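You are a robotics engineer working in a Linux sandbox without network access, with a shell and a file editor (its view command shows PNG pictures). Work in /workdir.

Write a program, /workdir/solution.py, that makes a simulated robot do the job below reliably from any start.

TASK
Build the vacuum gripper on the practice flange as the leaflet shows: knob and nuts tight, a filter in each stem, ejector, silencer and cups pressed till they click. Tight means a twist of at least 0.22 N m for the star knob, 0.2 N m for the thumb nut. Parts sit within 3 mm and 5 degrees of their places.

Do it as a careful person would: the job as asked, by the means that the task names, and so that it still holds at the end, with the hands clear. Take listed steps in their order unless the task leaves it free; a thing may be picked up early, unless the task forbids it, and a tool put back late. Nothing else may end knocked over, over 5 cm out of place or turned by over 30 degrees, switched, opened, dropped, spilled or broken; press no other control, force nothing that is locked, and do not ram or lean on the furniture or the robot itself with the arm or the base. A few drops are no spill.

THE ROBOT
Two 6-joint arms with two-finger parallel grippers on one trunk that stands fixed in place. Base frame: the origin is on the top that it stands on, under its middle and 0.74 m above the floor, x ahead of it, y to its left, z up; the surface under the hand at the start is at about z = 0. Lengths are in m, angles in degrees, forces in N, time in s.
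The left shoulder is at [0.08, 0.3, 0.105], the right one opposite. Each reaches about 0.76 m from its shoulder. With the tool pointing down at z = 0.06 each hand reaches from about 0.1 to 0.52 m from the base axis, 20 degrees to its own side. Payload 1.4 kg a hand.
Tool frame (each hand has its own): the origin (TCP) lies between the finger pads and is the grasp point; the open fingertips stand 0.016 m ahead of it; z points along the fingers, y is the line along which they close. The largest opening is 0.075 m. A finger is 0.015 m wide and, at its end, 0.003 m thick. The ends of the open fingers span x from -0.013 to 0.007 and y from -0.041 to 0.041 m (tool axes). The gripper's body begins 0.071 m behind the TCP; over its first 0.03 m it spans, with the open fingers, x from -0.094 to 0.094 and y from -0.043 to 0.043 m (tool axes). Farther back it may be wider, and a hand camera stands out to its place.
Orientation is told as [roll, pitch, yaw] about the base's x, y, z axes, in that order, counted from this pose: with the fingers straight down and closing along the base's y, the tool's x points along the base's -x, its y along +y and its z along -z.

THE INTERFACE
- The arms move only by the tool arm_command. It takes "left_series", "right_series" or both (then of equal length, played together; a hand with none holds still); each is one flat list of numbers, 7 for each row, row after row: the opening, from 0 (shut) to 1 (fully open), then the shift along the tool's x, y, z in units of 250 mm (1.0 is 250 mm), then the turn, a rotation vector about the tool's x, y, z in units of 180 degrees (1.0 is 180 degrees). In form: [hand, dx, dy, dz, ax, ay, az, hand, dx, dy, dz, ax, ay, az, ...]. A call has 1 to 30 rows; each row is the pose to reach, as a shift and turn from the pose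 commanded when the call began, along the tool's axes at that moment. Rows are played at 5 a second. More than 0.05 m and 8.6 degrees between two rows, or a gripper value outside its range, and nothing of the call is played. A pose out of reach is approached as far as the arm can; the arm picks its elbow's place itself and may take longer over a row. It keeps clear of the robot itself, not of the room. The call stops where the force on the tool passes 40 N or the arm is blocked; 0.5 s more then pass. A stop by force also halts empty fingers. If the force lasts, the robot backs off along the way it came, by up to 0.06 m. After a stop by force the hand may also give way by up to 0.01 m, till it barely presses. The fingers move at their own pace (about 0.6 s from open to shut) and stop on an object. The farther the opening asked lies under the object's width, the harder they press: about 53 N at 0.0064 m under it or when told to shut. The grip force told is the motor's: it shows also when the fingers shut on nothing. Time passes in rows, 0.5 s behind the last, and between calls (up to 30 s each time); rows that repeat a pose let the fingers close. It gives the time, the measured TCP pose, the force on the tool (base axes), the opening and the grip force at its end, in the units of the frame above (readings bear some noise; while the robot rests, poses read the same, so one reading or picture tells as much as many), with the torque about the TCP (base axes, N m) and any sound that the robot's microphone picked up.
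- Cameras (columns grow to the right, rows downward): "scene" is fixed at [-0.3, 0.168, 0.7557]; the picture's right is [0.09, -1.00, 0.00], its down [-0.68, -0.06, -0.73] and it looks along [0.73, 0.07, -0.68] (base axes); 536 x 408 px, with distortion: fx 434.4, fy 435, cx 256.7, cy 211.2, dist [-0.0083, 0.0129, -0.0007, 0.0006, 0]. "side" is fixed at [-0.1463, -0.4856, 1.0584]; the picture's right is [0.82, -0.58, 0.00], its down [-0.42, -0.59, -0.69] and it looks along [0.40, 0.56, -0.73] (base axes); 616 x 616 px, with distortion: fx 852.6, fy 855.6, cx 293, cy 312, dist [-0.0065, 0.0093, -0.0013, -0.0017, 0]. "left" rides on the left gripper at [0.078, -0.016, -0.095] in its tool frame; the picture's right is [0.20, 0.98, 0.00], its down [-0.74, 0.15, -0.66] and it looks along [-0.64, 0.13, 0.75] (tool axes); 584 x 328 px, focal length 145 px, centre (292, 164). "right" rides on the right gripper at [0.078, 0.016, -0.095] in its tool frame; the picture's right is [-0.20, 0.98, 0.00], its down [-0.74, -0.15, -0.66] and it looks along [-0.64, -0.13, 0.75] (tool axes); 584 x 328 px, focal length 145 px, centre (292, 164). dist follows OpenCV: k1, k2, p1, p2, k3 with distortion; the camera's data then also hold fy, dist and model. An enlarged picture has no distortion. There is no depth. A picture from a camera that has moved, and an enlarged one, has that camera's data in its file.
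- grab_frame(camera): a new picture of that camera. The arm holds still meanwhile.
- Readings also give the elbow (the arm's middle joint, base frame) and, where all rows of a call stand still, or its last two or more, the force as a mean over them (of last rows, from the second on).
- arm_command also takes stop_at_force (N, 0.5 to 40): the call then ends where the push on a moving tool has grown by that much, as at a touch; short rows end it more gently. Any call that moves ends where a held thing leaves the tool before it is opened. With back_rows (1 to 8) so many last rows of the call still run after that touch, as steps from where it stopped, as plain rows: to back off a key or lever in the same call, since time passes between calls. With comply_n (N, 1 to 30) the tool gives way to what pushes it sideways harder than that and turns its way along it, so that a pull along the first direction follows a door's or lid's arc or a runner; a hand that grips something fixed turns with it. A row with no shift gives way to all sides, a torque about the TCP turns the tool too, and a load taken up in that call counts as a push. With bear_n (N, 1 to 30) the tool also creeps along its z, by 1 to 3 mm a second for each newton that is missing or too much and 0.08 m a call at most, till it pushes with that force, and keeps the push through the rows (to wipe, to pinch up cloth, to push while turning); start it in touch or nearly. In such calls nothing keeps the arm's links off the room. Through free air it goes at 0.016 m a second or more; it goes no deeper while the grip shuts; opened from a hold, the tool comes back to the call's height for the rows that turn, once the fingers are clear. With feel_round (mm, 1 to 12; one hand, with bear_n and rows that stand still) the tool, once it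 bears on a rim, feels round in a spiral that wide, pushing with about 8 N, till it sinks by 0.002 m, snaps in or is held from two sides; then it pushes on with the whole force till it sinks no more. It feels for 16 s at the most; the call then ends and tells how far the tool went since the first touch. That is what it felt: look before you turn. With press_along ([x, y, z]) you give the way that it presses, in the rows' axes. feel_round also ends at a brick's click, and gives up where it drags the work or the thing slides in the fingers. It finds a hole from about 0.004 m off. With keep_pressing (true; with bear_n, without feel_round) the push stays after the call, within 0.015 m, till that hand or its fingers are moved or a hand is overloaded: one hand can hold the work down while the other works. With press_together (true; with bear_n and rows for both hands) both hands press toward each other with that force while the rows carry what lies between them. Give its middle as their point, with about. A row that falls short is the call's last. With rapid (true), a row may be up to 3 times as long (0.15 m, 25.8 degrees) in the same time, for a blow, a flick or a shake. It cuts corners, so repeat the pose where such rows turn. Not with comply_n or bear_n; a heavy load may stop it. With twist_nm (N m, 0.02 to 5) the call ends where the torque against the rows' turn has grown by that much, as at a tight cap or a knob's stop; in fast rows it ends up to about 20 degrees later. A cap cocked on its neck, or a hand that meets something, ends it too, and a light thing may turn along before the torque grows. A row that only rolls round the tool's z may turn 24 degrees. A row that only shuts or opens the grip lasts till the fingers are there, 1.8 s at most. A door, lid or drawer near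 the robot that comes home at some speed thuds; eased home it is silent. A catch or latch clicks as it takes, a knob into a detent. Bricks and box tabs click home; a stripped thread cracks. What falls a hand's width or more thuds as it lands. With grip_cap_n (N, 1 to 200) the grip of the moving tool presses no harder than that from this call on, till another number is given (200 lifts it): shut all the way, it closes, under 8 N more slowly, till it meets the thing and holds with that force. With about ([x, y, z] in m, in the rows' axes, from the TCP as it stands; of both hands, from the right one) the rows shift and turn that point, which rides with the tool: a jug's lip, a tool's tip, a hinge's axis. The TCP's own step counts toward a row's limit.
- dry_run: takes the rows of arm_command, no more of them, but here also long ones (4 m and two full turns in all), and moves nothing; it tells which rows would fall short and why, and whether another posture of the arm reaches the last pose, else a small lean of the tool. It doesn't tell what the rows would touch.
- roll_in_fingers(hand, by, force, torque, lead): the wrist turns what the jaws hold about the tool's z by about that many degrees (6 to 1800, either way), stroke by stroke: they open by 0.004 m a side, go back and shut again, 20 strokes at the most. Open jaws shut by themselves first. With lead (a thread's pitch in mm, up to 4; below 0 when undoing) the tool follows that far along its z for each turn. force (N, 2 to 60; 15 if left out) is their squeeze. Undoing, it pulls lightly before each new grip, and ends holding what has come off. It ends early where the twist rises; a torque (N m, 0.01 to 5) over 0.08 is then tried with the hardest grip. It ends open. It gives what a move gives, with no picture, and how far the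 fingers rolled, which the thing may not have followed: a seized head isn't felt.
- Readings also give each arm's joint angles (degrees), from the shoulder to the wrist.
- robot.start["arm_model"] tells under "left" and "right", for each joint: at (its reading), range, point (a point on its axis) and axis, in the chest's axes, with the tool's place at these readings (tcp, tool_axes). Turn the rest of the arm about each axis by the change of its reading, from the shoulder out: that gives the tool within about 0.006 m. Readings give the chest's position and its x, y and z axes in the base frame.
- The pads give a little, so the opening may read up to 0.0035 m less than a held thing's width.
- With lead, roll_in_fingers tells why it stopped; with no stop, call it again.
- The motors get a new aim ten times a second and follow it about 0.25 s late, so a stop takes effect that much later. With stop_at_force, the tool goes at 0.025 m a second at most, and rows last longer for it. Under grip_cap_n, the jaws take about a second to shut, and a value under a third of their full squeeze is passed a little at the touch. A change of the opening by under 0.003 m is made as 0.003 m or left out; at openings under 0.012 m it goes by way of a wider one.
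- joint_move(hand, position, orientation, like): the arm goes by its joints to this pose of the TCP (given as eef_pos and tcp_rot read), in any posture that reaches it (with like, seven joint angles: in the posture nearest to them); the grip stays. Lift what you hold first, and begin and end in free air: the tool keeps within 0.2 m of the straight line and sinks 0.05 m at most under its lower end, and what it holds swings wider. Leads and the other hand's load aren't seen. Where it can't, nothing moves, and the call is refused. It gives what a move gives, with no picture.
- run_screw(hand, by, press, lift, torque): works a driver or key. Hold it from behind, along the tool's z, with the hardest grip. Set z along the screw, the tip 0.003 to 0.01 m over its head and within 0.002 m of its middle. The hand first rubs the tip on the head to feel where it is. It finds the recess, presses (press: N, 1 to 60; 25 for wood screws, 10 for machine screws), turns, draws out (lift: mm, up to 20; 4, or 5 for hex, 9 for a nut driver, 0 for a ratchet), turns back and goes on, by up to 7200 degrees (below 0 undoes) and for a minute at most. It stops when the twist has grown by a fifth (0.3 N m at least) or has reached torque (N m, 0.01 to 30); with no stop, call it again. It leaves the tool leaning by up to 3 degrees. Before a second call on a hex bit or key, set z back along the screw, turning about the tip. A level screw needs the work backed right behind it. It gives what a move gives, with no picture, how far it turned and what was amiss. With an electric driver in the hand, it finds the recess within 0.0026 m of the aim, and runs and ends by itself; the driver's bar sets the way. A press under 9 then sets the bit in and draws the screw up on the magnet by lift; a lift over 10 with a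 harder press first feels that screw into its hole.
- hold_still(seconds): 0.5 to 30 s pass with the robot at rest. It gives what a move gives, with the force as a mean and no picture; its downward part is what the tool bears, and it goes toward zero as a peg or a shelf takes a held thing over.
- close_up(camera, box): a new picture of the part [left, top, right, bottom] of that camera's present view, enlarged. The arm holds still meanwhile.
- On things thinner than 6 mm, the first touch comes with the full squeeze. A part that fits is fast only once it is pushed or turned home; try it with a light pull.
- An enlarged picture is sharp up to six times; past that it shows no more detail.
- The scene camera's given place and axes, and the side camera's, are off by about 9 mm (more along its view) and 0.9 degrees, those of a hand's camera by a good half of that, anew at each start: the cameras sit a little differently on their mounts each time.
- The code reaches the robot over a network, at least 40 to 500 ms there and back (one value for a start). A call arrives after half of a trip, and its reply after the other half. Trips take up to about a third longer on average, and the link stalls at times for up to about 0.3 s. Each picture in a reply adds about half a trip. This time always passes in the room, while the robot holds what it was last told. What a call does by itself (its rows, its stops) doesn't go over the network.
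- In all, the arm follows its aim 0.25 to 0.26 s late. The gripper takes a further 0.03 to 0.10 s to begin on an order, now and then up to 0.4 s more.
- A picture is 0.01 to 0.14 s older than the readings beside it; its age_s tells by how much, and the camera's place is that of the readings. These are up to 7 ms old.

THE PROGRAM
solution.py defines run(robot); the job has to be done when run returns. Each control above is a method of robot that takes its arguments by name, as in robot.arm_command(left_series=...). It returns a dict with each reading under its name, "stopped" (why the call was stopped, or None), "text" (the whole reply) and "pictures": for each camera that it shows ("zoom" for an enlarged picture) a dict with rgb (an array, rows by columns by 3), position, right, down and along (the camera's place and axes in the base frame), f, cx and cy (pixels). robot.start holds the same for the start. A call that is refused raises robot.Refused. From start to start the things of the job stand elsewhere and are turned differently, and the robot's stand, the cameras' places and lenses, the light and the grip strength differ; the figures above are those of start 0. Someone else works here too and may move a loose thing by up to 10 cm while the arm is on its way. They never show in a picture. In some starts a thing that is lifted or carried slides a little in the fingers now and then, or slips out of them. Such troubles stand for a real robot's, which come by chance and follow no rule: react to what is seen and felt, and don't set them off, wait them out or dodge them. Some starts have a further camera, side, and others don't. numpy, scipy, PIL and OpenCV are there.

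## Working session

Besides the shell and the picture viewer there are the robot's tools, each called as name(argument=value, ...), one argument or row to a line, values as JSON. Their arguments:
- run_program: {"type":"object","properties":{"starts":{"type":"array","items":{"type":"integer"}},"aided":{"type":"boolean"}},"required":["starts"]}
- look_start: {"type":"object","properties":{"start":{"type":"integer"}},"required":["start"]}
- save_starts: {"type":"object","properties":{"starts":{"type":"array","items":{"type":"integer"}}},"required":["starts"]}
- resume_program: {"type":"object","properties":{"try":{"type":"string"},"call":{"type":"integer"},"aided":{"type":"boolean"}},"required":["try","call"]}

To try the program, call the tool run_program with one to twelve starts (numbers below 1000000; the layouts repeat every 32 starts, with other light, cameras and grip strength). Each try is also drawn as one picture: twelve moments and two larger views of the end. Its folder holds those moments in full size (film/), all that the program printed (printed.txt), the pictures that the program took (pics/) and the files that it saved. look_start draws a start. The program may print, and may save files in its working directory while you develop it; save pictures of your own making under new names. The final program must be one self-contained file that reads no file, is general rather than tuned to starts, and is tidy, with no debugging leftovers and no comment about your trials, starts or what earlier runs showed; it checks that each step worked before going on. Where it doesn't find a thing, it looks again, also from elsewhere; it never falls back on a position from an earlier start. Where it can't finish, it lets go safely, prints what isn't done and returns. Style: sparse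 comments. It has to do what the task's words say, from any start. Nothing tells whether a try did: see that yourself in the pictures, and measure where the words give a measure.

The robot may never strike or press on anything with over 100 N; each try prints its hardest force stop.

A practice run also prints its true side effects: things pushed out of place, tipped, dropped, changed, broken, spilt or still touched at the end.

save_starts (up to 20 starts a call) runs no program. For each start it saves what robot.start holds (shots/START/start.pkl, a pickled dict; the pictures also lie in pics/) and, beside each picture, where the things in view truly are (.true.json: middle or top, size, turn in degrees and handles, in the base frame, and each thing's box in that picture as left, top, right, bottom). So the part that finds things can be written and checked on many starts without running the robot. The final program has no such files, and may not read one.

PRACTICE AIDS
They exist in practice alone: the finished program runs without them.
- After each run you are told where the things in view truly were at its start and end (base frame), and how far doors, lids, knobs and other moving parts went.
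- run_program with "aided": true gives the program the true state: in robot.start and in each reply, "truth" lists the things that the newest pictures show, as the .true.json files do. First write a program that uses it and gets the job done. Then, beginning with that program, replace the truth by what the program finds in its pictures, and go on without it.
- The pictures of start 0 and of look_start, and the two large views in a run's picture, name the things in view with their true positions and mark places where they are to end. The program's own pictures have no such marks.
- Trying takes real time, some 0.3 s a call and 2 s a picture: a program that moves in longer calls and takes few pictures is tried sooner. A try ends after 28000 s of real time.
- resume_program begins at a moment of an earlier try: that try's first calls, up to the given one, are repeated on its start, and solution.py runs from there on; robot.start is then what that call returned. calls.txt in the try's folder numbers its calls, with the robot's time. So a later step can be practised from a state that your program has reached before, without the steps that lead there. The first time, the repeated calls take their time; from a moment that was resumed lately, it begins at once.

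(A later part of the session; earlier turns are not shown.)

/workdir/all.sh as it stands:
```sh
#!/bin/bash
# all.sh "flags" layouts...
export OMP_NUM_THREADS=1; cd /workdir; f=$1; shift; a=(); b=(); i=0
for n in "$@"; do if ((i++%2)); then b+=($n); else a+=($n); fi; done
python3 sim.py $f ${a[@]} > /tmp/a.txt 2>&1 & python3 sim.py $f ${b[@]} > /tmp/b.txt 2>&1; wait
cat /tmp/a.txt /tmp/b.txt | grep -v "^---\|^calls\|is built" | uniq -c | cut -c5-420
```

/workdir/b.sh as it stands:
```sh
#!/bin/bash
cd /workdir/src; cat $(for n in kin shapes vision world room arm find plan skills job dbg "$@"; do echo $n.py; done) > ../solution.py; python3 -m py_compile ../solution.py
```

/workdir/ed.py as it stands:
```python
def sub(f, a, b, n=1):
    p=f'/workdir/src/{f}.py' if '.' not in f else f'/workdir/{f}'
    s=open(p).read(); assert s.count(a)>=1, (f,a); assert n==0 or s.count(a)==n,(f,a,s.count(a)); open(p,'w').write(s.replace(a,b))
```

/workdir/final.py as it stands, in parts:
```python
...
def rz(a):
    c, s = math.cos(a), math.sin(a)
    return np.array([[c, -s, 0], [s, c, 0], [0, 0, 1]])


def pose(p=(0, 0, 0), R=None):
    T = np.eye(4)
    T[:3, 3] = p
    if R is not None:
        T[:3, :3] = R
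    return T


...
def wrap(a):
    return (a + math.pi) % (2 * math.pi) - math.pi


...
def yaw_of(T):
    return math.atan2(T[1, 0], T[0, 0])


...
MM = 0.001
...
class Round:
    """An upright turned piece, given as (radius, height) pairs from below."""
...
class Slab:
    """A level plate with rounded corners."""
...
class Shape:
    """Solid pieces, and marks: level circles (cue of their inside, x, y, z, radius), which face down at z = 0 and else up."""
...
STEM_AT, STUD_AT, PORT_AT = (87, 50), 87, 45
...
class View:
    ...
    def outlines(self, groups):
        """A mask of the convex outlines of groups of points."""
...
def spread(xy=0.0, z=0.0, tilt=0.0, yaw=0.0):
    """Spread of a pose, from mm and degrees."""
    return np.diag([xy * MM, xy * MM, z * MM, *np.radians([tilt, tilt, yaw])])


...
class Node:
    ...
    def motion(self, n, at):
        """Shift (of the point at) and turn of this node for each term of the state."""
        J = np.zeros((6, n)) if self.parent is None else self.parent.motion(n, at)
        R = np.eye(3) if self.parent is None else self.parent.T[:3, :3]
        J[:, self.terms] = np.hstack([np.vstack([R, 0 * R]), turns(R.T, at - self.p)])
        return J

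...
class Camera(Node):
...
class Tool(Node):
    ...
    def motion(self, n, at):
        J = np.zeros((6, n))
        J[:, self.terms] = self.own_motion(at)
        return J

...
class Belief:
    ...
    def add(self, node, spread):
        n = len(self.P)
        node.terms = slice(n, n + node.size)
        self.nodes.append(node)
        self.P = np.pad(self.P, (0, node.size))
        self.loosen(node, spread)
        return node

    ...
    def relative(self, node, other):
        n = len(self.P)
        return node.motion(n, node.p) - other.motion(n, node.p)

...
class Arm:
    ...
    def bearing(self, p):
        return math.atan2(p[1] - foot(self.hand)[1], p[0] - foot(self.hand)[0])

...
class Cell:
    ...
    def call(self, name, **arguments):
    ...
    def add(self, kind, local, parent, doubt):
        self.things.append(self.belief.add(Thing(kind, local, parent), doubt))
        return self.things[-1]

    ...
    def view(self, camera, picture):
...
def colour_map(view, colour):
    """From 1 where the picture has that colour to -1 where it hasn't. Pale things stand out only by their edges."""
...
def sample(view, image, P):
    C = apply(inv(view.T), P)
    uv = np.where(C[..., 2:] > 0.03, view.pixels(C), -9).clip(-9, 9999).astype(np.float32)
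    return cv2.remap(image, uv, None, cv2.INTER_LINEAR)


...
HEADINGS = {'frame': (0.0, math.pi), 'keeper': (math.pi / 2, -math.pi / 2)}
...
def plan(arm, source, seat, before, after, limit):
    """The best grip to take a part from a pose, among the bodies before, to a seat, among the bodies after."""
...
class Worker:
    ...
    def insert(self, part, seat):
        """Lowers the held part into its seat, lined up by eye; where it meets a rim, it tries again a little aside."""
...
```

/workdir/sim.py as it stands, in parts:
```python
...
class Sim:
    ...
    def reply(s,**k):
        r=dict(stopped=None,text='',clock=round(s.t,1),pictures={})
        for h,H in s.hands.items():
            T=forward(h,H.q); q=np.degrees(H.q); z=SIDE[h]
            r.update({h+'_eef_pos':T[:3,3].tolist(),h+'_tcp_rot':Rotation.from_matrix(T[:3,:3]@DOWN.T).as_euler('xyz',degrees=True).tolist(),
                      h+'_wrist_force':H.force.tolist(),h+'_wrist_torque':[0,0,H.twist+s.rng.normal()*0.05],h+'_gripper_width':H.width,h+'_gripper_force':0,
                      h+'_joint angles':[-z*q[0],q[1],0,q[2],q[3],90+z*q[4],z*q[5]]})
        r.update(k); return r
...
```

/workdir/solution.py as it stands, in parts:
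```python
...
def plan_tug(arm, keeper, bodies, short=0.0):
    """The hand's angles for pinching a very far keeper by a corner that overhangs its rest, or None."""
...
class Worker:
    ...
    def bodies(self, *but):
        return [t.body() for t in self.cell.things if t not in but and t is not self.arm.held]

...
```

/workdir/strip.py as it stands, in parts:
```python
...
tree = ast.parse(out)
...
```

```bash
cd /workdir; cat src/vision.py; sed -n 30,62p src/world.py; sed -n 135,215p src/world.py
```

```text
# ---------------------------------------------------------------- fitting shapes to pictures

# Weights on red, green and blue under which a thing reads higher than what lies around it; the colours come first,
# and the last two may read higher or lower.
CUES = {'blue': (-1, 0, 1), 'green': (-0.5, 1, -0.5), 'yellow': (0.5, 0.5, -1), 'wood': (1.2, 0, -1.2), 'red': (1, -1, 0),
        'dark': (-0.33, -0.33, -0.33), 'hole': (-0.4, -0.4, -0.6), 'light': (0.33, 0.33, 0.33), 'white': (0.2, 0.2, 0.8),
        'any': (0.33, 0.33, 0.33)}
CUE_NAMES = list(CUES)
DARK, WHITE, ANY = (CUE_NAMES.index(name) for name in ('dark', 'white', 'any'))


class Body:
    """A shape at a pose."""

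    def __init__(self, kind, T):
        self.kind, self.T, self.shape = kind, T, SHAPES[kind]

    def pieces(self):
        return [apply(self.T, s.outline[0]) for s in self.shape.solids]

    def middle(self):
        return apply(self.T, (self.shape.bottom + self.shape.top) / 2 * UP)

    def floor(self):
        return np.vstack(self.pieces())[:, 2].min()


def table_white(rgb):
    px = rgb.reshape(-1, 3)[::7].astype(float)
    level = px.mean(1)
    px = px[(np.ptp(px, axis=1) < 0.25 * level) & (level > 0.55 * np.percentile(level, 90))]
    return np.median(px, axis=0)


class View:
    def __init__(self, picture, white=None):
        self.rgb = picture['rgb']
        self.h, self.w = self.rgb.shape[:2]
        self.f = np.array([picture['f'], picture.get('fy') or picture['f']], float)
        self.c = np.array([picture['cx'], picture['cy']], float) - 0.5
        dist = picture.get('dist')
        if dist is not None and np.any(dist):
            K = np.array([[self.f[0], 0, self.c[0]], [0, self.f[1], self.c[1]], [0, 0, 1]])
            self.rgb = cv2.undistort(self.rgb, K, np.array(dist, float))
        u, _, v = np.linalg.svd(np.array([picture['right'], picture['down'], picture['along']], float).T)
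        self.T = pose(picture['position'], u @ v)
        self.white = table_white(self.rgb) if white is None else white
        self.image = (self.rgb / self.white).astype(np.float32)
        self.blocked = np.zeros((self.h, self.w), bool)
        self.slopes = {}

    def pixels(self, C):
        return C[..., :2] / np.maximum(C[..., 2:], 1e-3) * self.f + self.c

    def project(self, P):
        return self.pixels(apply(inv(self.T), P))

    def rays(self, uv):
        d = (np.asarray(uv, float) - self.c) / self.f
        return np.concatenate([d, np.ones_like(d[..., :1])], -1) @ self.T[:3, :3].T

    def on_level(self, uv, z):
        d = self.rays(uv)
        return self.T[:3, 3] + d * ((z - self.T[2, 3]) / np.minimum(d[..., 2:], -1e-3))

    def free(self, uv, margin=2):
        u, v = uv[..., 0], uv[..., 1]
        ok = (u > margin) & (v > margin) & (u < self.w - 1 - margin) & (v < self.h - 1 - margin)
        return ok & ~self.blocked[np.clip(v, 0, self.h - 1).astype(int), np.clip(u, 0, self.w - 1).astype(int)]

    def outlines(self, groups):
        """A mask of the convex outlines of groups of points."""
        mask, back = np.zeros((self.h, self.w), np.uint8), inv(self.T)
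        for points in groups:
            C = apply(back, points)
            C = C[C[:, 2] > 0.02]
            if len(C) > 2:
                cv2.fillConvexPoly(mask, cv2.convexHull(np.clip(self.pixels(C), -3e4, 3e4).round().astype(np.int32)), 1)
        return mask > 0

    def slope(self, cue, blur):
        """Gradient of a cue, scaled so that a sharp step reads as its height."""
        if (cue, blur) not in self.slopes:
            g = cv2.GaussianBlur(self.image @ np.float32(CUES[CUE_NAMES[cue]]), (0, 0), blur)
            k = 2.5 * math.hypot(blur, 1.0) / 8
            self.slopes[cue, blur] = np.dstack([cv2.Sobel(g, -1, 1, 0), cv2.Sobel(g, -1, 0, 1)]) * k
        return self.slopes[cue, blur]

    def falls(self, uv, normal, cues, blur):
        """How much each sample's cue falls along its normal; uv is samples by trials by 2."""
        out = np.zeros(uv.shape[:2], np.float32)
        for cue in np.unique(cues):
            pick = cues == cue
            g = cv2.remap(self.slope(cue, blur), uv[pick].astype(np.float32), None, cv2.INTER_LINEAR)
            n = normal[pick][:, None, :].astype(np.float32)
            along = -(g[..., 0] * n[..., 0] + g[..., 1] * n[..., 1])
            across = np.abs(g[..., 0] * n[..., 1] - g[..., 1] * n[..., 0])
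            out[pick] = np.maximum((np.abs(along) if cue >= WHITE else along) - 0.7 * across, 0)
        return out


def first_hits(things, eye, dirs):
    """For rays eye + t * dirs: t of the first solid met, and a number for its thing and cue."""
    depth, owner = np.full(len(dirs), np.inf), np.full(len(dirs), -1)
    steps = np.linspace(0.002, 0.998, 24)
    for k, thing in enumerate(things):
        back = inv(thing.T)
        e, D = apply(back, eye), dirs @ back[:3, :3].T
        dd = (D * D).sum(1)
        for solid in thing.shape.solids:
            mid = D @ (solid.centre - e) / dd
            half = solid.size ** 2 - ((e + D * mid[:, None] - solid.centre) ** 2).sum(1)
            near = np.flatnonzero((half > 0) & (mid > 0))
            if not len(near):
                continue
            d, half, mid = D[near], np.sqrt(half[near] / dd[near]), mid[near]
            dz = np.where(np.abs(d[:, 2]) < 1e-6, 1e-6, d[:, 2])
            ta, tb = (solid.z0 - e[2]) / dz, (solid.z1 - e[2]) / dz
            lo, hi = np.maximum(np.minimum(ta, tb), mid - half), np.minimum(np.maximum(ta, tb), mid + half)
            t = lo[:, None] + (hi - lo)[:, None] * steps
            t = np.where(solid.inside(e + d[:, None] * t[..., None]) & (hi > lo)[:, None], t, np.inf).min(1)
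            nearer = t < depth[near]
            depth[near[nearer]] = t[nearer]
            owner[near[nearer]] = 16 * k + (CUE_NAMES.index(solid.cue) if solid.cue else 15)
    return depth, owner


def visible_edges(view, thing, scene, most=500):
    """The thing's edges that the view shows: points in its own frame, outward normals in the picture, cues."""
    things = [thing] + [t for t in scene if t is not thing]
    eye, to_camera = view.T[:3, 3], inv(view.T) @ thing.T
    own_eye = apply(inv(thing.T), eye)
    parts = [(s.cue, *s.edges(own_eye), None) for s in thing.shape.solids if s.cue] + thing.shape.marks
    P, T = joined([p[1:3] for p in parts])
    cues = np.concatenate([np.full(len(p[1]), CUE_NAMES.index(p[0])) for p in parts])
    out = np.concatenate([np.zeros_like(p[1]) if p[3] is None else p[3] for p in parts])
    C = apply(to_camera, P)
    uv = view.pixels(C)
    keep = (C[:, 2] > 0.02) & view.free(uv)
    P, T, cues, out, C, uv = (a[keep] for a in (P, T, cues, out, C, uv))
    if not len(P):
        return P, uv, cues
    along = view.pixels(apply(to_camera, P + 1e-4 * T)) - uv
    normal = along[:, ::-1] * [1, -1] / (np.linalg.norm(along, axis=1, keepdims=True) + 1e-9)
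    side = normal * (0.45 * MM * view.f[0] / C[:, 2:])
    depth, owner = first_hits(things, eye, view.rays(np.concatenate([uv - side, uv + side])))
    depth, owner = depth.reshape(2, -1), owner.reshape(2, -1)
    is_mark = out.any(1)
    mine = owner == cues
    grain = 5 * MM * C[:, 2] / np.linalg.norm(C, axis=1)
    behind = np.where(mine[0], depth[1], depth[0]) > C[:, 2] - 0.3 * grain
    front = np.where(mine[0], depth[0], depth[1]) > C[:, 2] - 2 * grain
    beyond = np.where(mine[0], owner[1], owner[0])
    beyond = np.where(beyond < 0, 15, beyond % 16)
    outline = (mine[0] != mine[1]) & behind & front & ((beyond != cues) | (cues == ANY))
    keep = np.where(is_mark, (depth.min(0) > C[:, 2] - 0.5 * grain) & ((own_eye[2] > P[:, 2]) == (P[:, 2] > 0)), outline)
    outward = ((view.pixels(apply(to_camera, P + 1e-4 * out)) - uv) * normal).sum(1) > 0
    borrow = ~is_mark & np.isin(cues, (DARK, WHITE)) & (beyond < DARK)
    normal = normal * np.where(np.where(is_mark, outward, mine[0]) != borrow, 1, -1)[:, None]
    cues = np.where(borrow, beyond, cues)
    keep = np.flatnonzero(keep)
    if len(keep) > most:
        keep = keep[np.linspace(0, len(keep) - 1, most).astype(int)]
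    return P[keep], normal[keep], cues[keep]


def pixel_motion(view, P):
    """Pixels of world points and their change with the points' places."""
    C = apply(inv(view.T), P)
    A = np.zeros((len(P), 2, 3))
    A[:, 0, 0], A[:, 1, 1] = view.f[0] / C[:, 2], view.f[1] / C[:, 2]
    A[:, :, 2] = -view.f * C[:, :2] / C[:, 2:] ** 2
    return view.pixels(C), A @ view.T[:3, :3].T


def twist_motion(A, arms):
    return np.concatenate([A, np.cross(arms[:, None, :], A)], 2)


def strength(fall):
    fall = np.maximum(fall - 0.02, 0)
    return fall / (fall + 0.08)


def search(view, uv, normal, cues, J, trials=1500):
    """The change x (unit normal prior) whose pixel shifts J x put the most samples on edges."""
    rng = np.random.default_rng(0)
    if len(uv) > 260:
        pick = np.linspace(0, len(uv) - 1, 260).astype(int)
        uv, normal, cues, J = uv[pick], normal[pick], cues[pick], J[pick]
    _, gain, axes = np.linalg.svd(J.reshape(-1, J.shape[2]) / math.sqrt(len(J)), full_matrices=False)
    X = rng.normal(size=(trials, len(gain))) * np.where(np.arange(len(gain)) < 2, 1.3, 0.8) @ axes
    X[0] = 0
    blur = min([b for b in (1, 1.5, 2, 3, 4, 6) if b > gain[0] / 8] + [8])
    while True:
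        moved = uv[:, None] + np.moveaxis(J @ X.T, 2, 1)
        score = strength(view.falls(moved, normal, cues, blur)).mean(0) - 0.004 * (X * X).sum(1)
        best = X[np.argsort(-score)[:12]]
        if blur == 1 and len(X) < trials:
            return best[0]
        scatter = np.minimum(1.0 * blur / np.maximum(gain, 1e-6), 0.5)
        X = np.repeat(best, 40, 0) + (rng.normal(size=(480, len(gain))) * scatter) @ axes
        X[::40] = best
        blur = max([b for b in (1.5, 2, 3, 4, 6) if b < 0.7 * blur] + [1])


def settle(view, uv, normal, cues, J, x, pulls):
    """Robust least squares from the change x on: the new x, its covariance, and which samples lie on edges."""
    offsets = np.arange(-5, 5.01, 0.5)
    fall = view.falls(uv[:, None] + normal[:, None] * offsets[:, None], normal, cues, 1)
    a, b, c = fall[:, :-2], fall[:, 1:-1], fall[:, 2:]
    peak = np.where((b >= a) & (b > c) & (b > 0.35 * fall.max(1, keepdims=True)), strength(b), 0)
    where = offsets[1:-1] + 0.25 * (a - c) / np.minimum(a - 2 * b + c, -1e-6)
    N = (normal[:, :, None] * J).sum(1)
    share = min(1.0, 60 / len(uv))
    step = np.zeros(len(x))
    rows = np.arange(len(uv))
    for width in (2.5, 2.0, 1.5, 1.2, 1.0, 1.0):
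        like = peak / (1 + ((where - (N @ step)[:, None]) / width) ** 2) ** 2
        k = like.argmax(1)
        weight, target = like[rows, k] * pulls, np.where(like[rows, k] > 0, where[rows, k], 0)
        H = N.T @ (N * (weight * share / 0.5 ** 2)[:, None]) + np.eye(len(x))
        step = np.linalg.solve(H, N.T @ (weight * share / 0.5 ** 2 * target) - x)
    found = (peak[rows, k] > 0.25) & (np.abs(target - N @ step) < 1.5)
    return x + step, np.linalg.inv(H), found


class Fit:
    """Moves bodies by spread @ x (six rows each: shift and turn; x is unit normal) till their edges meet the picture's.
    A body's support is the share of its visible edges that were found; bodies with little support don't pull."""

    def __init__(self, view, bodies, spread, others=(), wide=True):
        self.view, self.bodies, scene = view, bodies, list(bodies) + list(others)
        self.spreads = spread.reshape(len(bodies), 6, -1)
        self.starts = [b.T for b in bodies]
        self.x, self.cov = np.zeros(spread.shape[1]), np.eye(spread.shape[1])
        self.support, self.count = np.zeros(len(bodies)), np.zeros(len(bodies), int)
        pulls = np.ones(len(bodies))
        for turn in range(3):
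            if turn < 2:
                self.edges = [visible_edges(view, b, scene) for b in bodies]
            uv, normal, cues, J, whose = self.samples()
            if len(uv) < 8:
                return
            if turn == 0 and wide:
                self.place(search(view, uv, normal, cues, J))
                continue
            x, self.cov, self.found = settle(view, uv, normal, cues, J, self.x, pulls[whose])
            self.place(x)
            self.count = np.bincount(whose, minlength=len(bodies))
            self.support = np.bincount(whose, self.found, len(bodies)) / np.maximum(self.count, 1)
            pulls = self.support > 0.25

    def sound(self):
        pulls = self.support > 0.25
        found = self.support[pulls] @ self.count[pulls]
        return found >= max(20, 0.55 * self.count[pulls].sum(), 0.25 * self.count.sum())

    def place(self, x):
        self.x = x
        for body, start, spread in zip(self.bodies, self.starts, self.spreads):
            body.T = nudged(start, spread @ x)

    def samples(self):
        out = []
        for k, (body, spread, (P, normal, cues)) in enumerate(zip(self.bodies, self.spreads, self.edges)):
            P = apply(body.T, P)
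            uv, A = pixel_motion(self.view, P)
            out.append((uv, normal, cues, twist_motion(A, P - body.T[:3, 3]) @ spread, np.full(len(P), k)))
        return joined(out)


def spread(xy=0.0, z=0.0, tilt=0.0, yaw=0.0):
    """Spread of a pose, from mm and degrees."""
    return np.diag([xy * MM, xy * MM, z * MM, *np.radians([tilt, tilt, yaw])])

def turns(axes, arms):
    return np.hstack([np.cross(axes, arms), axes]).T


class Thing(Node):
    def __init__(self, kind, local, parent=None):
        super().__init__(local, parent)
        self.kind, self.shape = kind, SHAPES[kind]

    def body(self):
        return Body(self.kind, self.T)


class Camera(Node):
    def __init__(self, name, picture, parent=None):
        self.name, self.lens = name, View(picture)
        self.mount = self.lens.T
        if parent:
            self.mount = pose(camera_place(name), parent.read[:3, :3].T @ self.lens.T[:3, :3])
            self.offset = self.lens.T[:3, 3] - apply(parent.read, camera_place(name))
        super().__init__(self.mount, parent)

    def reading(self, view):
        """The tool's reading when a hand's picture was taken; the two differ by an offset in base axes."""
        T = view.T @ inv(self.mount)
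        self.offset += 0.3 * np.clip(T[:3, 3] - self.parent.read[:3, 3] - self.offset, -0.0005, 0.0005)
        return pose(T[:3, 3] - self.offset, T[:3, :3])

    def box(self, points, most):
        """The part of the picture that holds the points, enlarged so many times at most."""
        lens = self.lens
        size = np.array([lens.w, lens.h])

    def correct(self, x):
        self.values = self.values + x
        self.set_reading(self.read, self.q)


class Belief:
    def __init__(self):
        self.nodes, self.P = [], np.zeros((0, 0))

    def add(self, node, spread):
        n = len(self.P)
        node.terms = slice(n, n + node.size)
        self.nodes.append(node)
        self.P = np.pad(self.P, (0, node.size))
        self.loosen(node, spread)
        return node

    def loosen(self, node, spread):
        self.P[node.terms, node.terms] += spread @ spread.T

    def remove(self, node):
        keep = np.r_[:node.terms.start, node.terms.stop:len(self.P)]
        self.P, self.nodes = self.P[np.ix_(keep, keep)], [n for n in self.nodes if n is not node]
        for later in self.nodes:
            if later.terms.start > node.terms.start:
                later.terms = slice(later.terms.start - node.size, later.terms.stop - node.size)

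    def sighted(self, node, camera, oblong):
        """A new node on the table was placed by a camera's picture, so it shares that camera's errors."""
        J, sight = camera.motion(len(self.P), node.p), node.p - camera.p
        A = np.eye(len(self.P))
        A[node.terms] += np.vstack([J[:3] - np.outer(sight / sight[2], J[2]), 0 * J[:2], oblong * J[5]])
        self.P = A @ self.P @ A.T

    def attach(self, node, parent, local, spread):
        node.parent, node.local = parent, local
        self.P[node.terms], self.P[:, node.terms] = 0, 0
        self.loosen(node, spread)

    def moved(self, tool, read, q):
        way = np.abs(q - tool.q) @ [0.45, 0.45, 0.35, 0.2, 0.15, 0.08]
        keep = math.exp(-way / 0.25 - 0.03 * min(1.0, way / 0.002))
        wobble = slice(tool.terms.stop - 6, tool.terms.stop)
        self.P[wobble] *= keep
        self.P[:, wobble] *= keep
        self.P[wobble, wobble] += np.diag((1 - keep ** 2) * WOBBLE ** 2)
        tool.values[-6:] *= keep
        tool.set_reading(read, q)

    def relative(self, node, other):
        n = len(self.P)
        return node.motion(n, node.p) - other.motion(n, node.p)

    def doubt(self, node, other):
        """How far, at one sigma, a node's place may be off as seen from another."""
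        J = self.relative(node, other)[:3]
        return math.sqrt(np.linalg.eigvalsh(J @ self.P @ J.T)[-1])

    def fit(self, view, things, others, wide):
        """Fits things to a view within the present doubt; the result can then be accepted."""
        camera = view.camera
        view.T = camera.T
        J = np.vstack([self.relative(t, camera) for t in things])
        C = J @ self.P @ J.T
        for k, thing in enumerate(things):
            sight = np.r_[thing.p - camera.p, 0, 0, 0]
            floor = spread(0.08, 0.08, 0.1, 0.05)
            C[6 * k:6 * k + 6, 6 * k:6 * k + 6] += floor @ floor + np.outer(sight, sight) * 0.002 ** 2
        root = np.linalg.cholesky(C)
        fit = Fit(view, [t.body() for t in things], root, others, wide)
        fit.gain = np.linalg.solve(root, J @ self.P).T
        return fit

    def accept(self, fit):
        x = fit.gain @ fit.x
        self.P = self.P - fit.gain @ (np.eye(len(fit.x)) - fit.cov) @ fit.gain.T
        for node in self.nodes:
            node.correct(x[node.terms])
```

```bash
cd /workdir; cat >> strip.py <<'E'
print('methods never used', [f.name for k in tree.body if isinstance(k, ast.ClassDef) for f in k.body if isinstance(f, ast.FunctionDef) and f.name not in loads and f.name != '__init__'])
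nl = {n.id for n in ast.walk(tree) if isinstance(n, ast.Name) and isinstance(n.ctx, ast.Load)}
print('globals never used', [t.id for k in tree.body if isinstance(k, ast.Assign) for t in ast.walk(k.targets[0]) if isinstance(t, ast.Name) and t.id not in nl] + [k.name for k in tree.body if isinstance(k, (ast.FunctionDef, ast.ClassDef)) and k.name not in nl])
E
sed -i "s/^out = re.sub(r'\\\\n{4,}', '\\\\n\\\\n\\\\n', out)/out = re.sub(r'\\\\n{4,}', '\\\\n\\\\n\\\\n', out).replace('self.found', 'found')/" strip.py; grep -n "self.found" strip.py; python3 strip.py; grep -n "\.doubt\|\.relative" src/*.py | grep -v "^src/dbg"; awk 'length>140' final.py | cut -c1-60
```

```text
11:out = re.sub(r'\n{4,}', '\n\n\n', out).replace('self.found', 'found')
lines 2451 unused ['run']
attrs never read []
  template {'mask'}
  edges {'eye'}
  edges {'eye'}
long lines 7 max 148 ['draw(', 'draw(', 'draw(']
methods never used ['doubt']
globals never used ['run']
src/world.py:191:        J = self.relative(node, other)[:3]
src/world.py:198:        J = np.vstack([self.relative(t, camera) for t in things])
    'keeper': Shape([Slab('dark', 33.8, 135.7, 0, 8, 6)], [(
    'stem': Shape([Round('any', [(7, -10), (8, -9), (8, 0)])
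            self.cell.call('joint_move', hand=h, position=re
        self.fixed = [self.belief.add(Camera(name, pictures[
        (colour_map(view, colour) + 1) / 2, view.outlines(kn
            T = pose(p, rz(min((arm.bearing(p) + turn - h fo
        spots = [T[:3, 3] for T in itertools.islice((T for T
```

```bash
cd /workdir; python3 - <<'E'
import sys; sys.path.insert(0,'/workdir')
from ed import sub
sub('world','''    def relative(self, node, other):
        n = len(self.P)
        return node.motion(n, node.p) - other.motion(n, node.p)

    def doubt(self, node, other):
        """How far, at one sigma, a node's place may be off as seen from another."""
        J = self.relative(node, other)[:3]
        return math.sqrt(np.linalg.eigvalsh(J @ self.P @ J.T)[-1])

''','')
sub('world','J = np.vstack([self.relative(t, camera) for t in things])','J = np.vstack([t.motion(len(self.P), t.p) - camera.motion(len(self.P), t.p) for t in things])')
sub('shapes','''    'keeper': Shape([Slab('dark', 33.8, 135.7, 0, 8, 6)], [('any', 0, s * STEM_AT[1], 8, 11.4) for s in (-1, 1)] + [('hole', 0, 0, 8, 3.3)]),''','''    'keeper': Shape([Slab('dark', 33.8, 135.7, 0, 8, 6)],
                    [('any', 0, s * STEM_AT[1], 8, 11.4) for s in (-1, 1)] + [('hole', 0, 0, 8, 3.3)]),''')
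sub('shapes','''    'stem': Shape([Round('any', [(7, -10), (8, -9), (8, 0)]), Round('any', [(14, 0), (14, 4)]), Round('any', [(11, 4), (11, 38.8), (9.9, 40)])],''','''    'stem': Shape([Round('any', [(7, -10), (8, -9), (8, 0)]), Round('any', [(14, 0), (14, 4)]),
                   Round('any', [(11, 4), (11, 38.8), (9.9, 40)])],''')
sub('arm','''            self.cell.call('joint_move', hand=h, position=reply[h + '_eef_pos'], orientation=reply[h + '_tcp_rot'], like=reply[h + '_joint angles'])''','''            self.cell.call('joint_move', hand=h, position=reply[h + '_eef_pos'], orientation=reply[h + '_tcp_rot'],
                           like=reply[h + '_joint angles'])''')
sub('arm','''        self.fixed = [self.belief.add(Camera(name, pictures[name]), spread(6, 6, 0.6, 0.6)) for name in ('side', 'scene') if name in pictures]''','''        self.fixed = [self.belief.add(Camera(name, pictures[name]), spread(6, 6, 0.6, 0.6))
                      for name in ('side', 'scene') if name in pictures]''')
sub('find','''    signs, covered, floors = (sample(view, cv2.GaussianBlur(np.float32(image), (0, 0), 1), P) for image in (
        (colour_map(view, colour) + 1) / 2, view.outlines(known) | view.blocked, view.outlines([points for points, floor in solids if floor])))''','''    plates = [points for points, floor in solids if floor]
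    signs, covered, floors = (sample(view, cv2.GaussianBlur(np.float32(image), (0, 0), 1), P) for image in (
        (colour_map(view, colour) + 1) / 2, view.outlines(known) | view.blocked, view.outlines(plates)))''')
sub('plan','''            T = pose(p, rz(min((arm.bearing(p) + turn - h for h in HEADINGS.get(part.kind, [0])), key=lambda a: abs(wrap(a - yaw_of(part.T))))))''','''            yaws = [arm.bearing(p) + turn - heading for heading in HEADINGS.get(part.kind, [0])]
            T = pose(p, rz(min(yaws, key=lambda yaw: abs(wrap(yaw - yaw_of(part.T))))))''')
sub('job','''        spots = [T[:3, 3] for T in itertools.islice((T for T in spots if plan(self.main, T, seat, then, then, 0.6).cost < math.inf), 0, 60, 2)]''','''        handy = (T[:3, 3] for T in spots if plan(self.main, T, seat, then, then, 0.6).cost < math.inf)
        spots = list(itertools.islice(handy, 0, 60, 2))''')
sub('vision','''    return np.diag([xy * MM, xy * MM, z * MM, *np.radians([tilt, tilt, yaw])])''','''    return np.diag([xy * MM, xy * MM, z * MM, *np.radians([tilt, tilt, yaw])])''')
E
sed -i "s/    for k, thing in enumerate(things):\n        back/XX/" src/vision.py; sed -i 's/trials/tries/g' /dev/null; grep -n "trials\|starts" final.py | cut -c1-140; python3 strip.py; ./b.sh; X=1 ./all.sh mock 27 4 2>&1 | cut -c1-250
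```

```text
429:        """How much each sample's cue falls along its normal; uv is samples by trials by 2."""
524:def search(view, uv, normal, cues, J, trials=1500):
531:    X = rng.normal(size=(trials, len(gain))) * np.where(np.arange(len(gain)) < 2, 1.3, 0.8) @ axes
538:        if blur == 1 and len(X) < trials:
574:        self.starts = [b.T for b in bodies]
600:        for body, start, spread in zip(self.bodies, self.starts, self.spreads):
702:        """Whatever the joints' errors, the tool starts within millimetres of its reading."""
lines 2449 unused ['run']
attrs never read []
  template {'mask'}
  edges {'eye'}
  edges {'eye'}
long lines 0 max 140 ['draw(', 'draw(', 'draw(']
methods never used []
globals never used ['run']
  1 Traceback (most recent call last):
  1   File "/workdir/sim.py", line 5, in <module>
  1     src=''.join(open(f'/workdir/src/{n}.py').read() for n in FILES)
  1   File "/workdir/sim.py", line 5, in <genexpr>
  1     src=''.join(open(f'/workdir/src/{n}.py').read() for n in FILES)
  1                 ~~~~^^^^^^^^^^^^^^^^^^^^^^^^
  1 FileNotFoundError: [Errno 2] No such file or directory: '/workdir/src/1.py'
  1 Traceback (most recent call last):
  1   File "/workdir/sim.py", line 5, in <module>
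  1     src=''.join(open(f'/workdir/src/{n}.py').read() for n in FILES)
  1   File "/workdir/sim.py", line 5, in <genexpr>
  1     src=''.join(open(f'/workdir/src/{n}.py').read() for n in FILES)
  1                 ~~~~^^^^^^^^^^^^^^^^^^^^^^^^
  1 FileNotFoundError: [Errno 2] No such file or directory: '/workdir/src/1.py'sed: couldn't edit /dev/null: not a regular file
```

```bash
cd /workdir; sed -i 's/trials/guesses/g; s/self\.starts/self.origins/g' src/vision.py; sed -i 's/for body, start, spread in zip(self.bodies, self.origins, self.spreads)/for body, origin, spread in zip(self.bodies, self.origins, self.spreads)/; s/body.T = nudged(start, spread @ x)/body.T = nudged(origin, spread @ x)/' src/vision.py; sed -i 's/the tool starts within millimetres of its reading/the tool at first lies within millimetres of its reading/' src/world.py; grep -n "\.starts" *.py src/*.py | head; ./b.sh; ./all.sh mock 27 4 2>&1 | cut -c1-250
```

```text
_all.py:552:        self.starts = [b.T for b in bodies]
_all.py:578:        for body, start, spread in zip(self.bodies, self.starts, self.spreads):
_all.py:1967:            lines = [l for l in r['text'].split('\n') if not l.startswith(('left_', 'right_', 'chest', 'clock', 'truth', 'left joints', 'right joints'))]
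final.py:576:        self.starts = [b.T for b in bodies]
final.py:602:        for body, start, spread in zip(self.bodies, self.starts, self.spreads):
rp.py:27:    cks=sorted(int(f[3:-4]) for f in os.listdir(d) if f.startswith('ck_'))
solution.py:571:        self.starts = [b.T for b in bodies]
solution.py:597:        for body, start, spread in zip(self.bodies, self.starts, self.spreads):
solution.py:2504:            lines = [l for l in r['text'].split('\n') if not l.startswith(('left_', 'right_', 'chest', 'clock', 'truth', 'left joints', 'right joints'))]
ts.py:8:globals().update({k:g[k] for k in g if not k.startswith('__') and k not in('run','main','m')})
Still running in the background as job /tmp/bash_jobs.1000/244b4d1d9de5 (pid 17051).
```

```bash
cd /workdir; kill -- -$(cat /tmp/bash_jobs.1000/244b4d1d9de5/pid); cat /tmp/b.txt | cut -c1-200; cat /tmp/a.txt | cut -c1-200| head; grep -v "candidate\|route\|   look\|stroke \|guess\|patch\|loosened\|slid\|  at \|drawn\|take \|took\|lifted\|over" /tmp/s/27/notes.txt | cut -c1-150 | tail -32
```

```text
--- 4
The gripper is built.
calls 704 real 62 cpu 58
4: sim 1202s pics 178 aside 3 drags 1 troubles 0 BAD [] []
--- 27
[927 1641]   tug [-0.03  0.05 -0.17]
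[928 1643]   pinched 0.0 [0. 0. 0.]
[929 1646]   tugged 0.0 [0. 0. 0.]
[934 1655] found keeper left [834. 302.  12.] [  0.   0. -41.]
[939 1664] SIM touch body stem 2.2  None
[941 1666]   tug [-14.  62. -84.] [834. 302.  12.] [  0.   0. -41.] [ 15.12 -13.17  -2.06]
[942 1669]   tug [-0.03  0.05 -0.17]
[943 1670]   pinched 0.0 [0. 0. 0.]
[944 1674]   tugged 0.0 [0. 0. 0.]
[949 1683] found keeper left [834. 302.  12.] [  0.   0. -41.]
[954 1692] SIM touch body stem 2.2  None
[956 1694]   tug [-14.  62. -84.] [834. 302.  12.] [  0.   0. -41.] [ 15.12 -13.17  -2.06]
[956 1694] SIM touch body stem -4.5  None
[957 1697]   tug [-0.03  0.05 -0.17]
[958 1698]   pinched 0.0 [0. 0. 0.]
[959 1702]   tugged 0.0 [0. 0. 0.]
[964 1710] found keeper left [834. 302.  12.] [  0.   0. -41.]
[966 1712] found keeper left [834. 302.  12.] [  0.   0. -41.]
[966 1712] TROUBLE no keeper can be brought to its place
[974 1725] SIM touch body stem 2.1  None
[976 1727]   tug [-14.  62. -84.] [834. 302.  12.] [  0.   0. -41.] [ 15.17 -13.2   -1.96]
[977 1730]   tug [-0.02  0.04 -0.12]
[978 1731]   pinched 0.0 [0. 0. 0.]
[979 1734]   tugged 0.0 [0. 0. 0.]
[984 1743] found keeper left [834. 302.  12.] [  0.   0. -41.]
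[989 1752] SIM touch body stem 2.1  None
[991 1755]   tug [-14.  62. -84.] [834. 302.  12.] [  0.   0. -41.] [ 15.14 -13.18  -2.03]
[991 1755] SIM touch body stem -4.5  None
[992 1757]   tug [-0.02  0.05 -0.15]
[993 1759]   pinched 0.0 [0. 0. 0.]
[994 1762]   tugged 0.0 [0. 0. 0.]
[999 1771] found keeper left [834. 302.  12.] [  0.   0. -41.]
```

```bash
cd /workdir; python3 - <<'E'
import sys; sys.path.insert(0,'/workdir')
from ed import sub
sub('job','angles = plan_tug(self.arm, keeper, self.bodies(keeper), 0.01)','angles = not self.seats[0].part and plan_tug(self.arm, keeper, self.bodies(keeper), 0.01)')
E
./b.sh; cp solution.py old/solution_064.py
```

```text
(no output)
```

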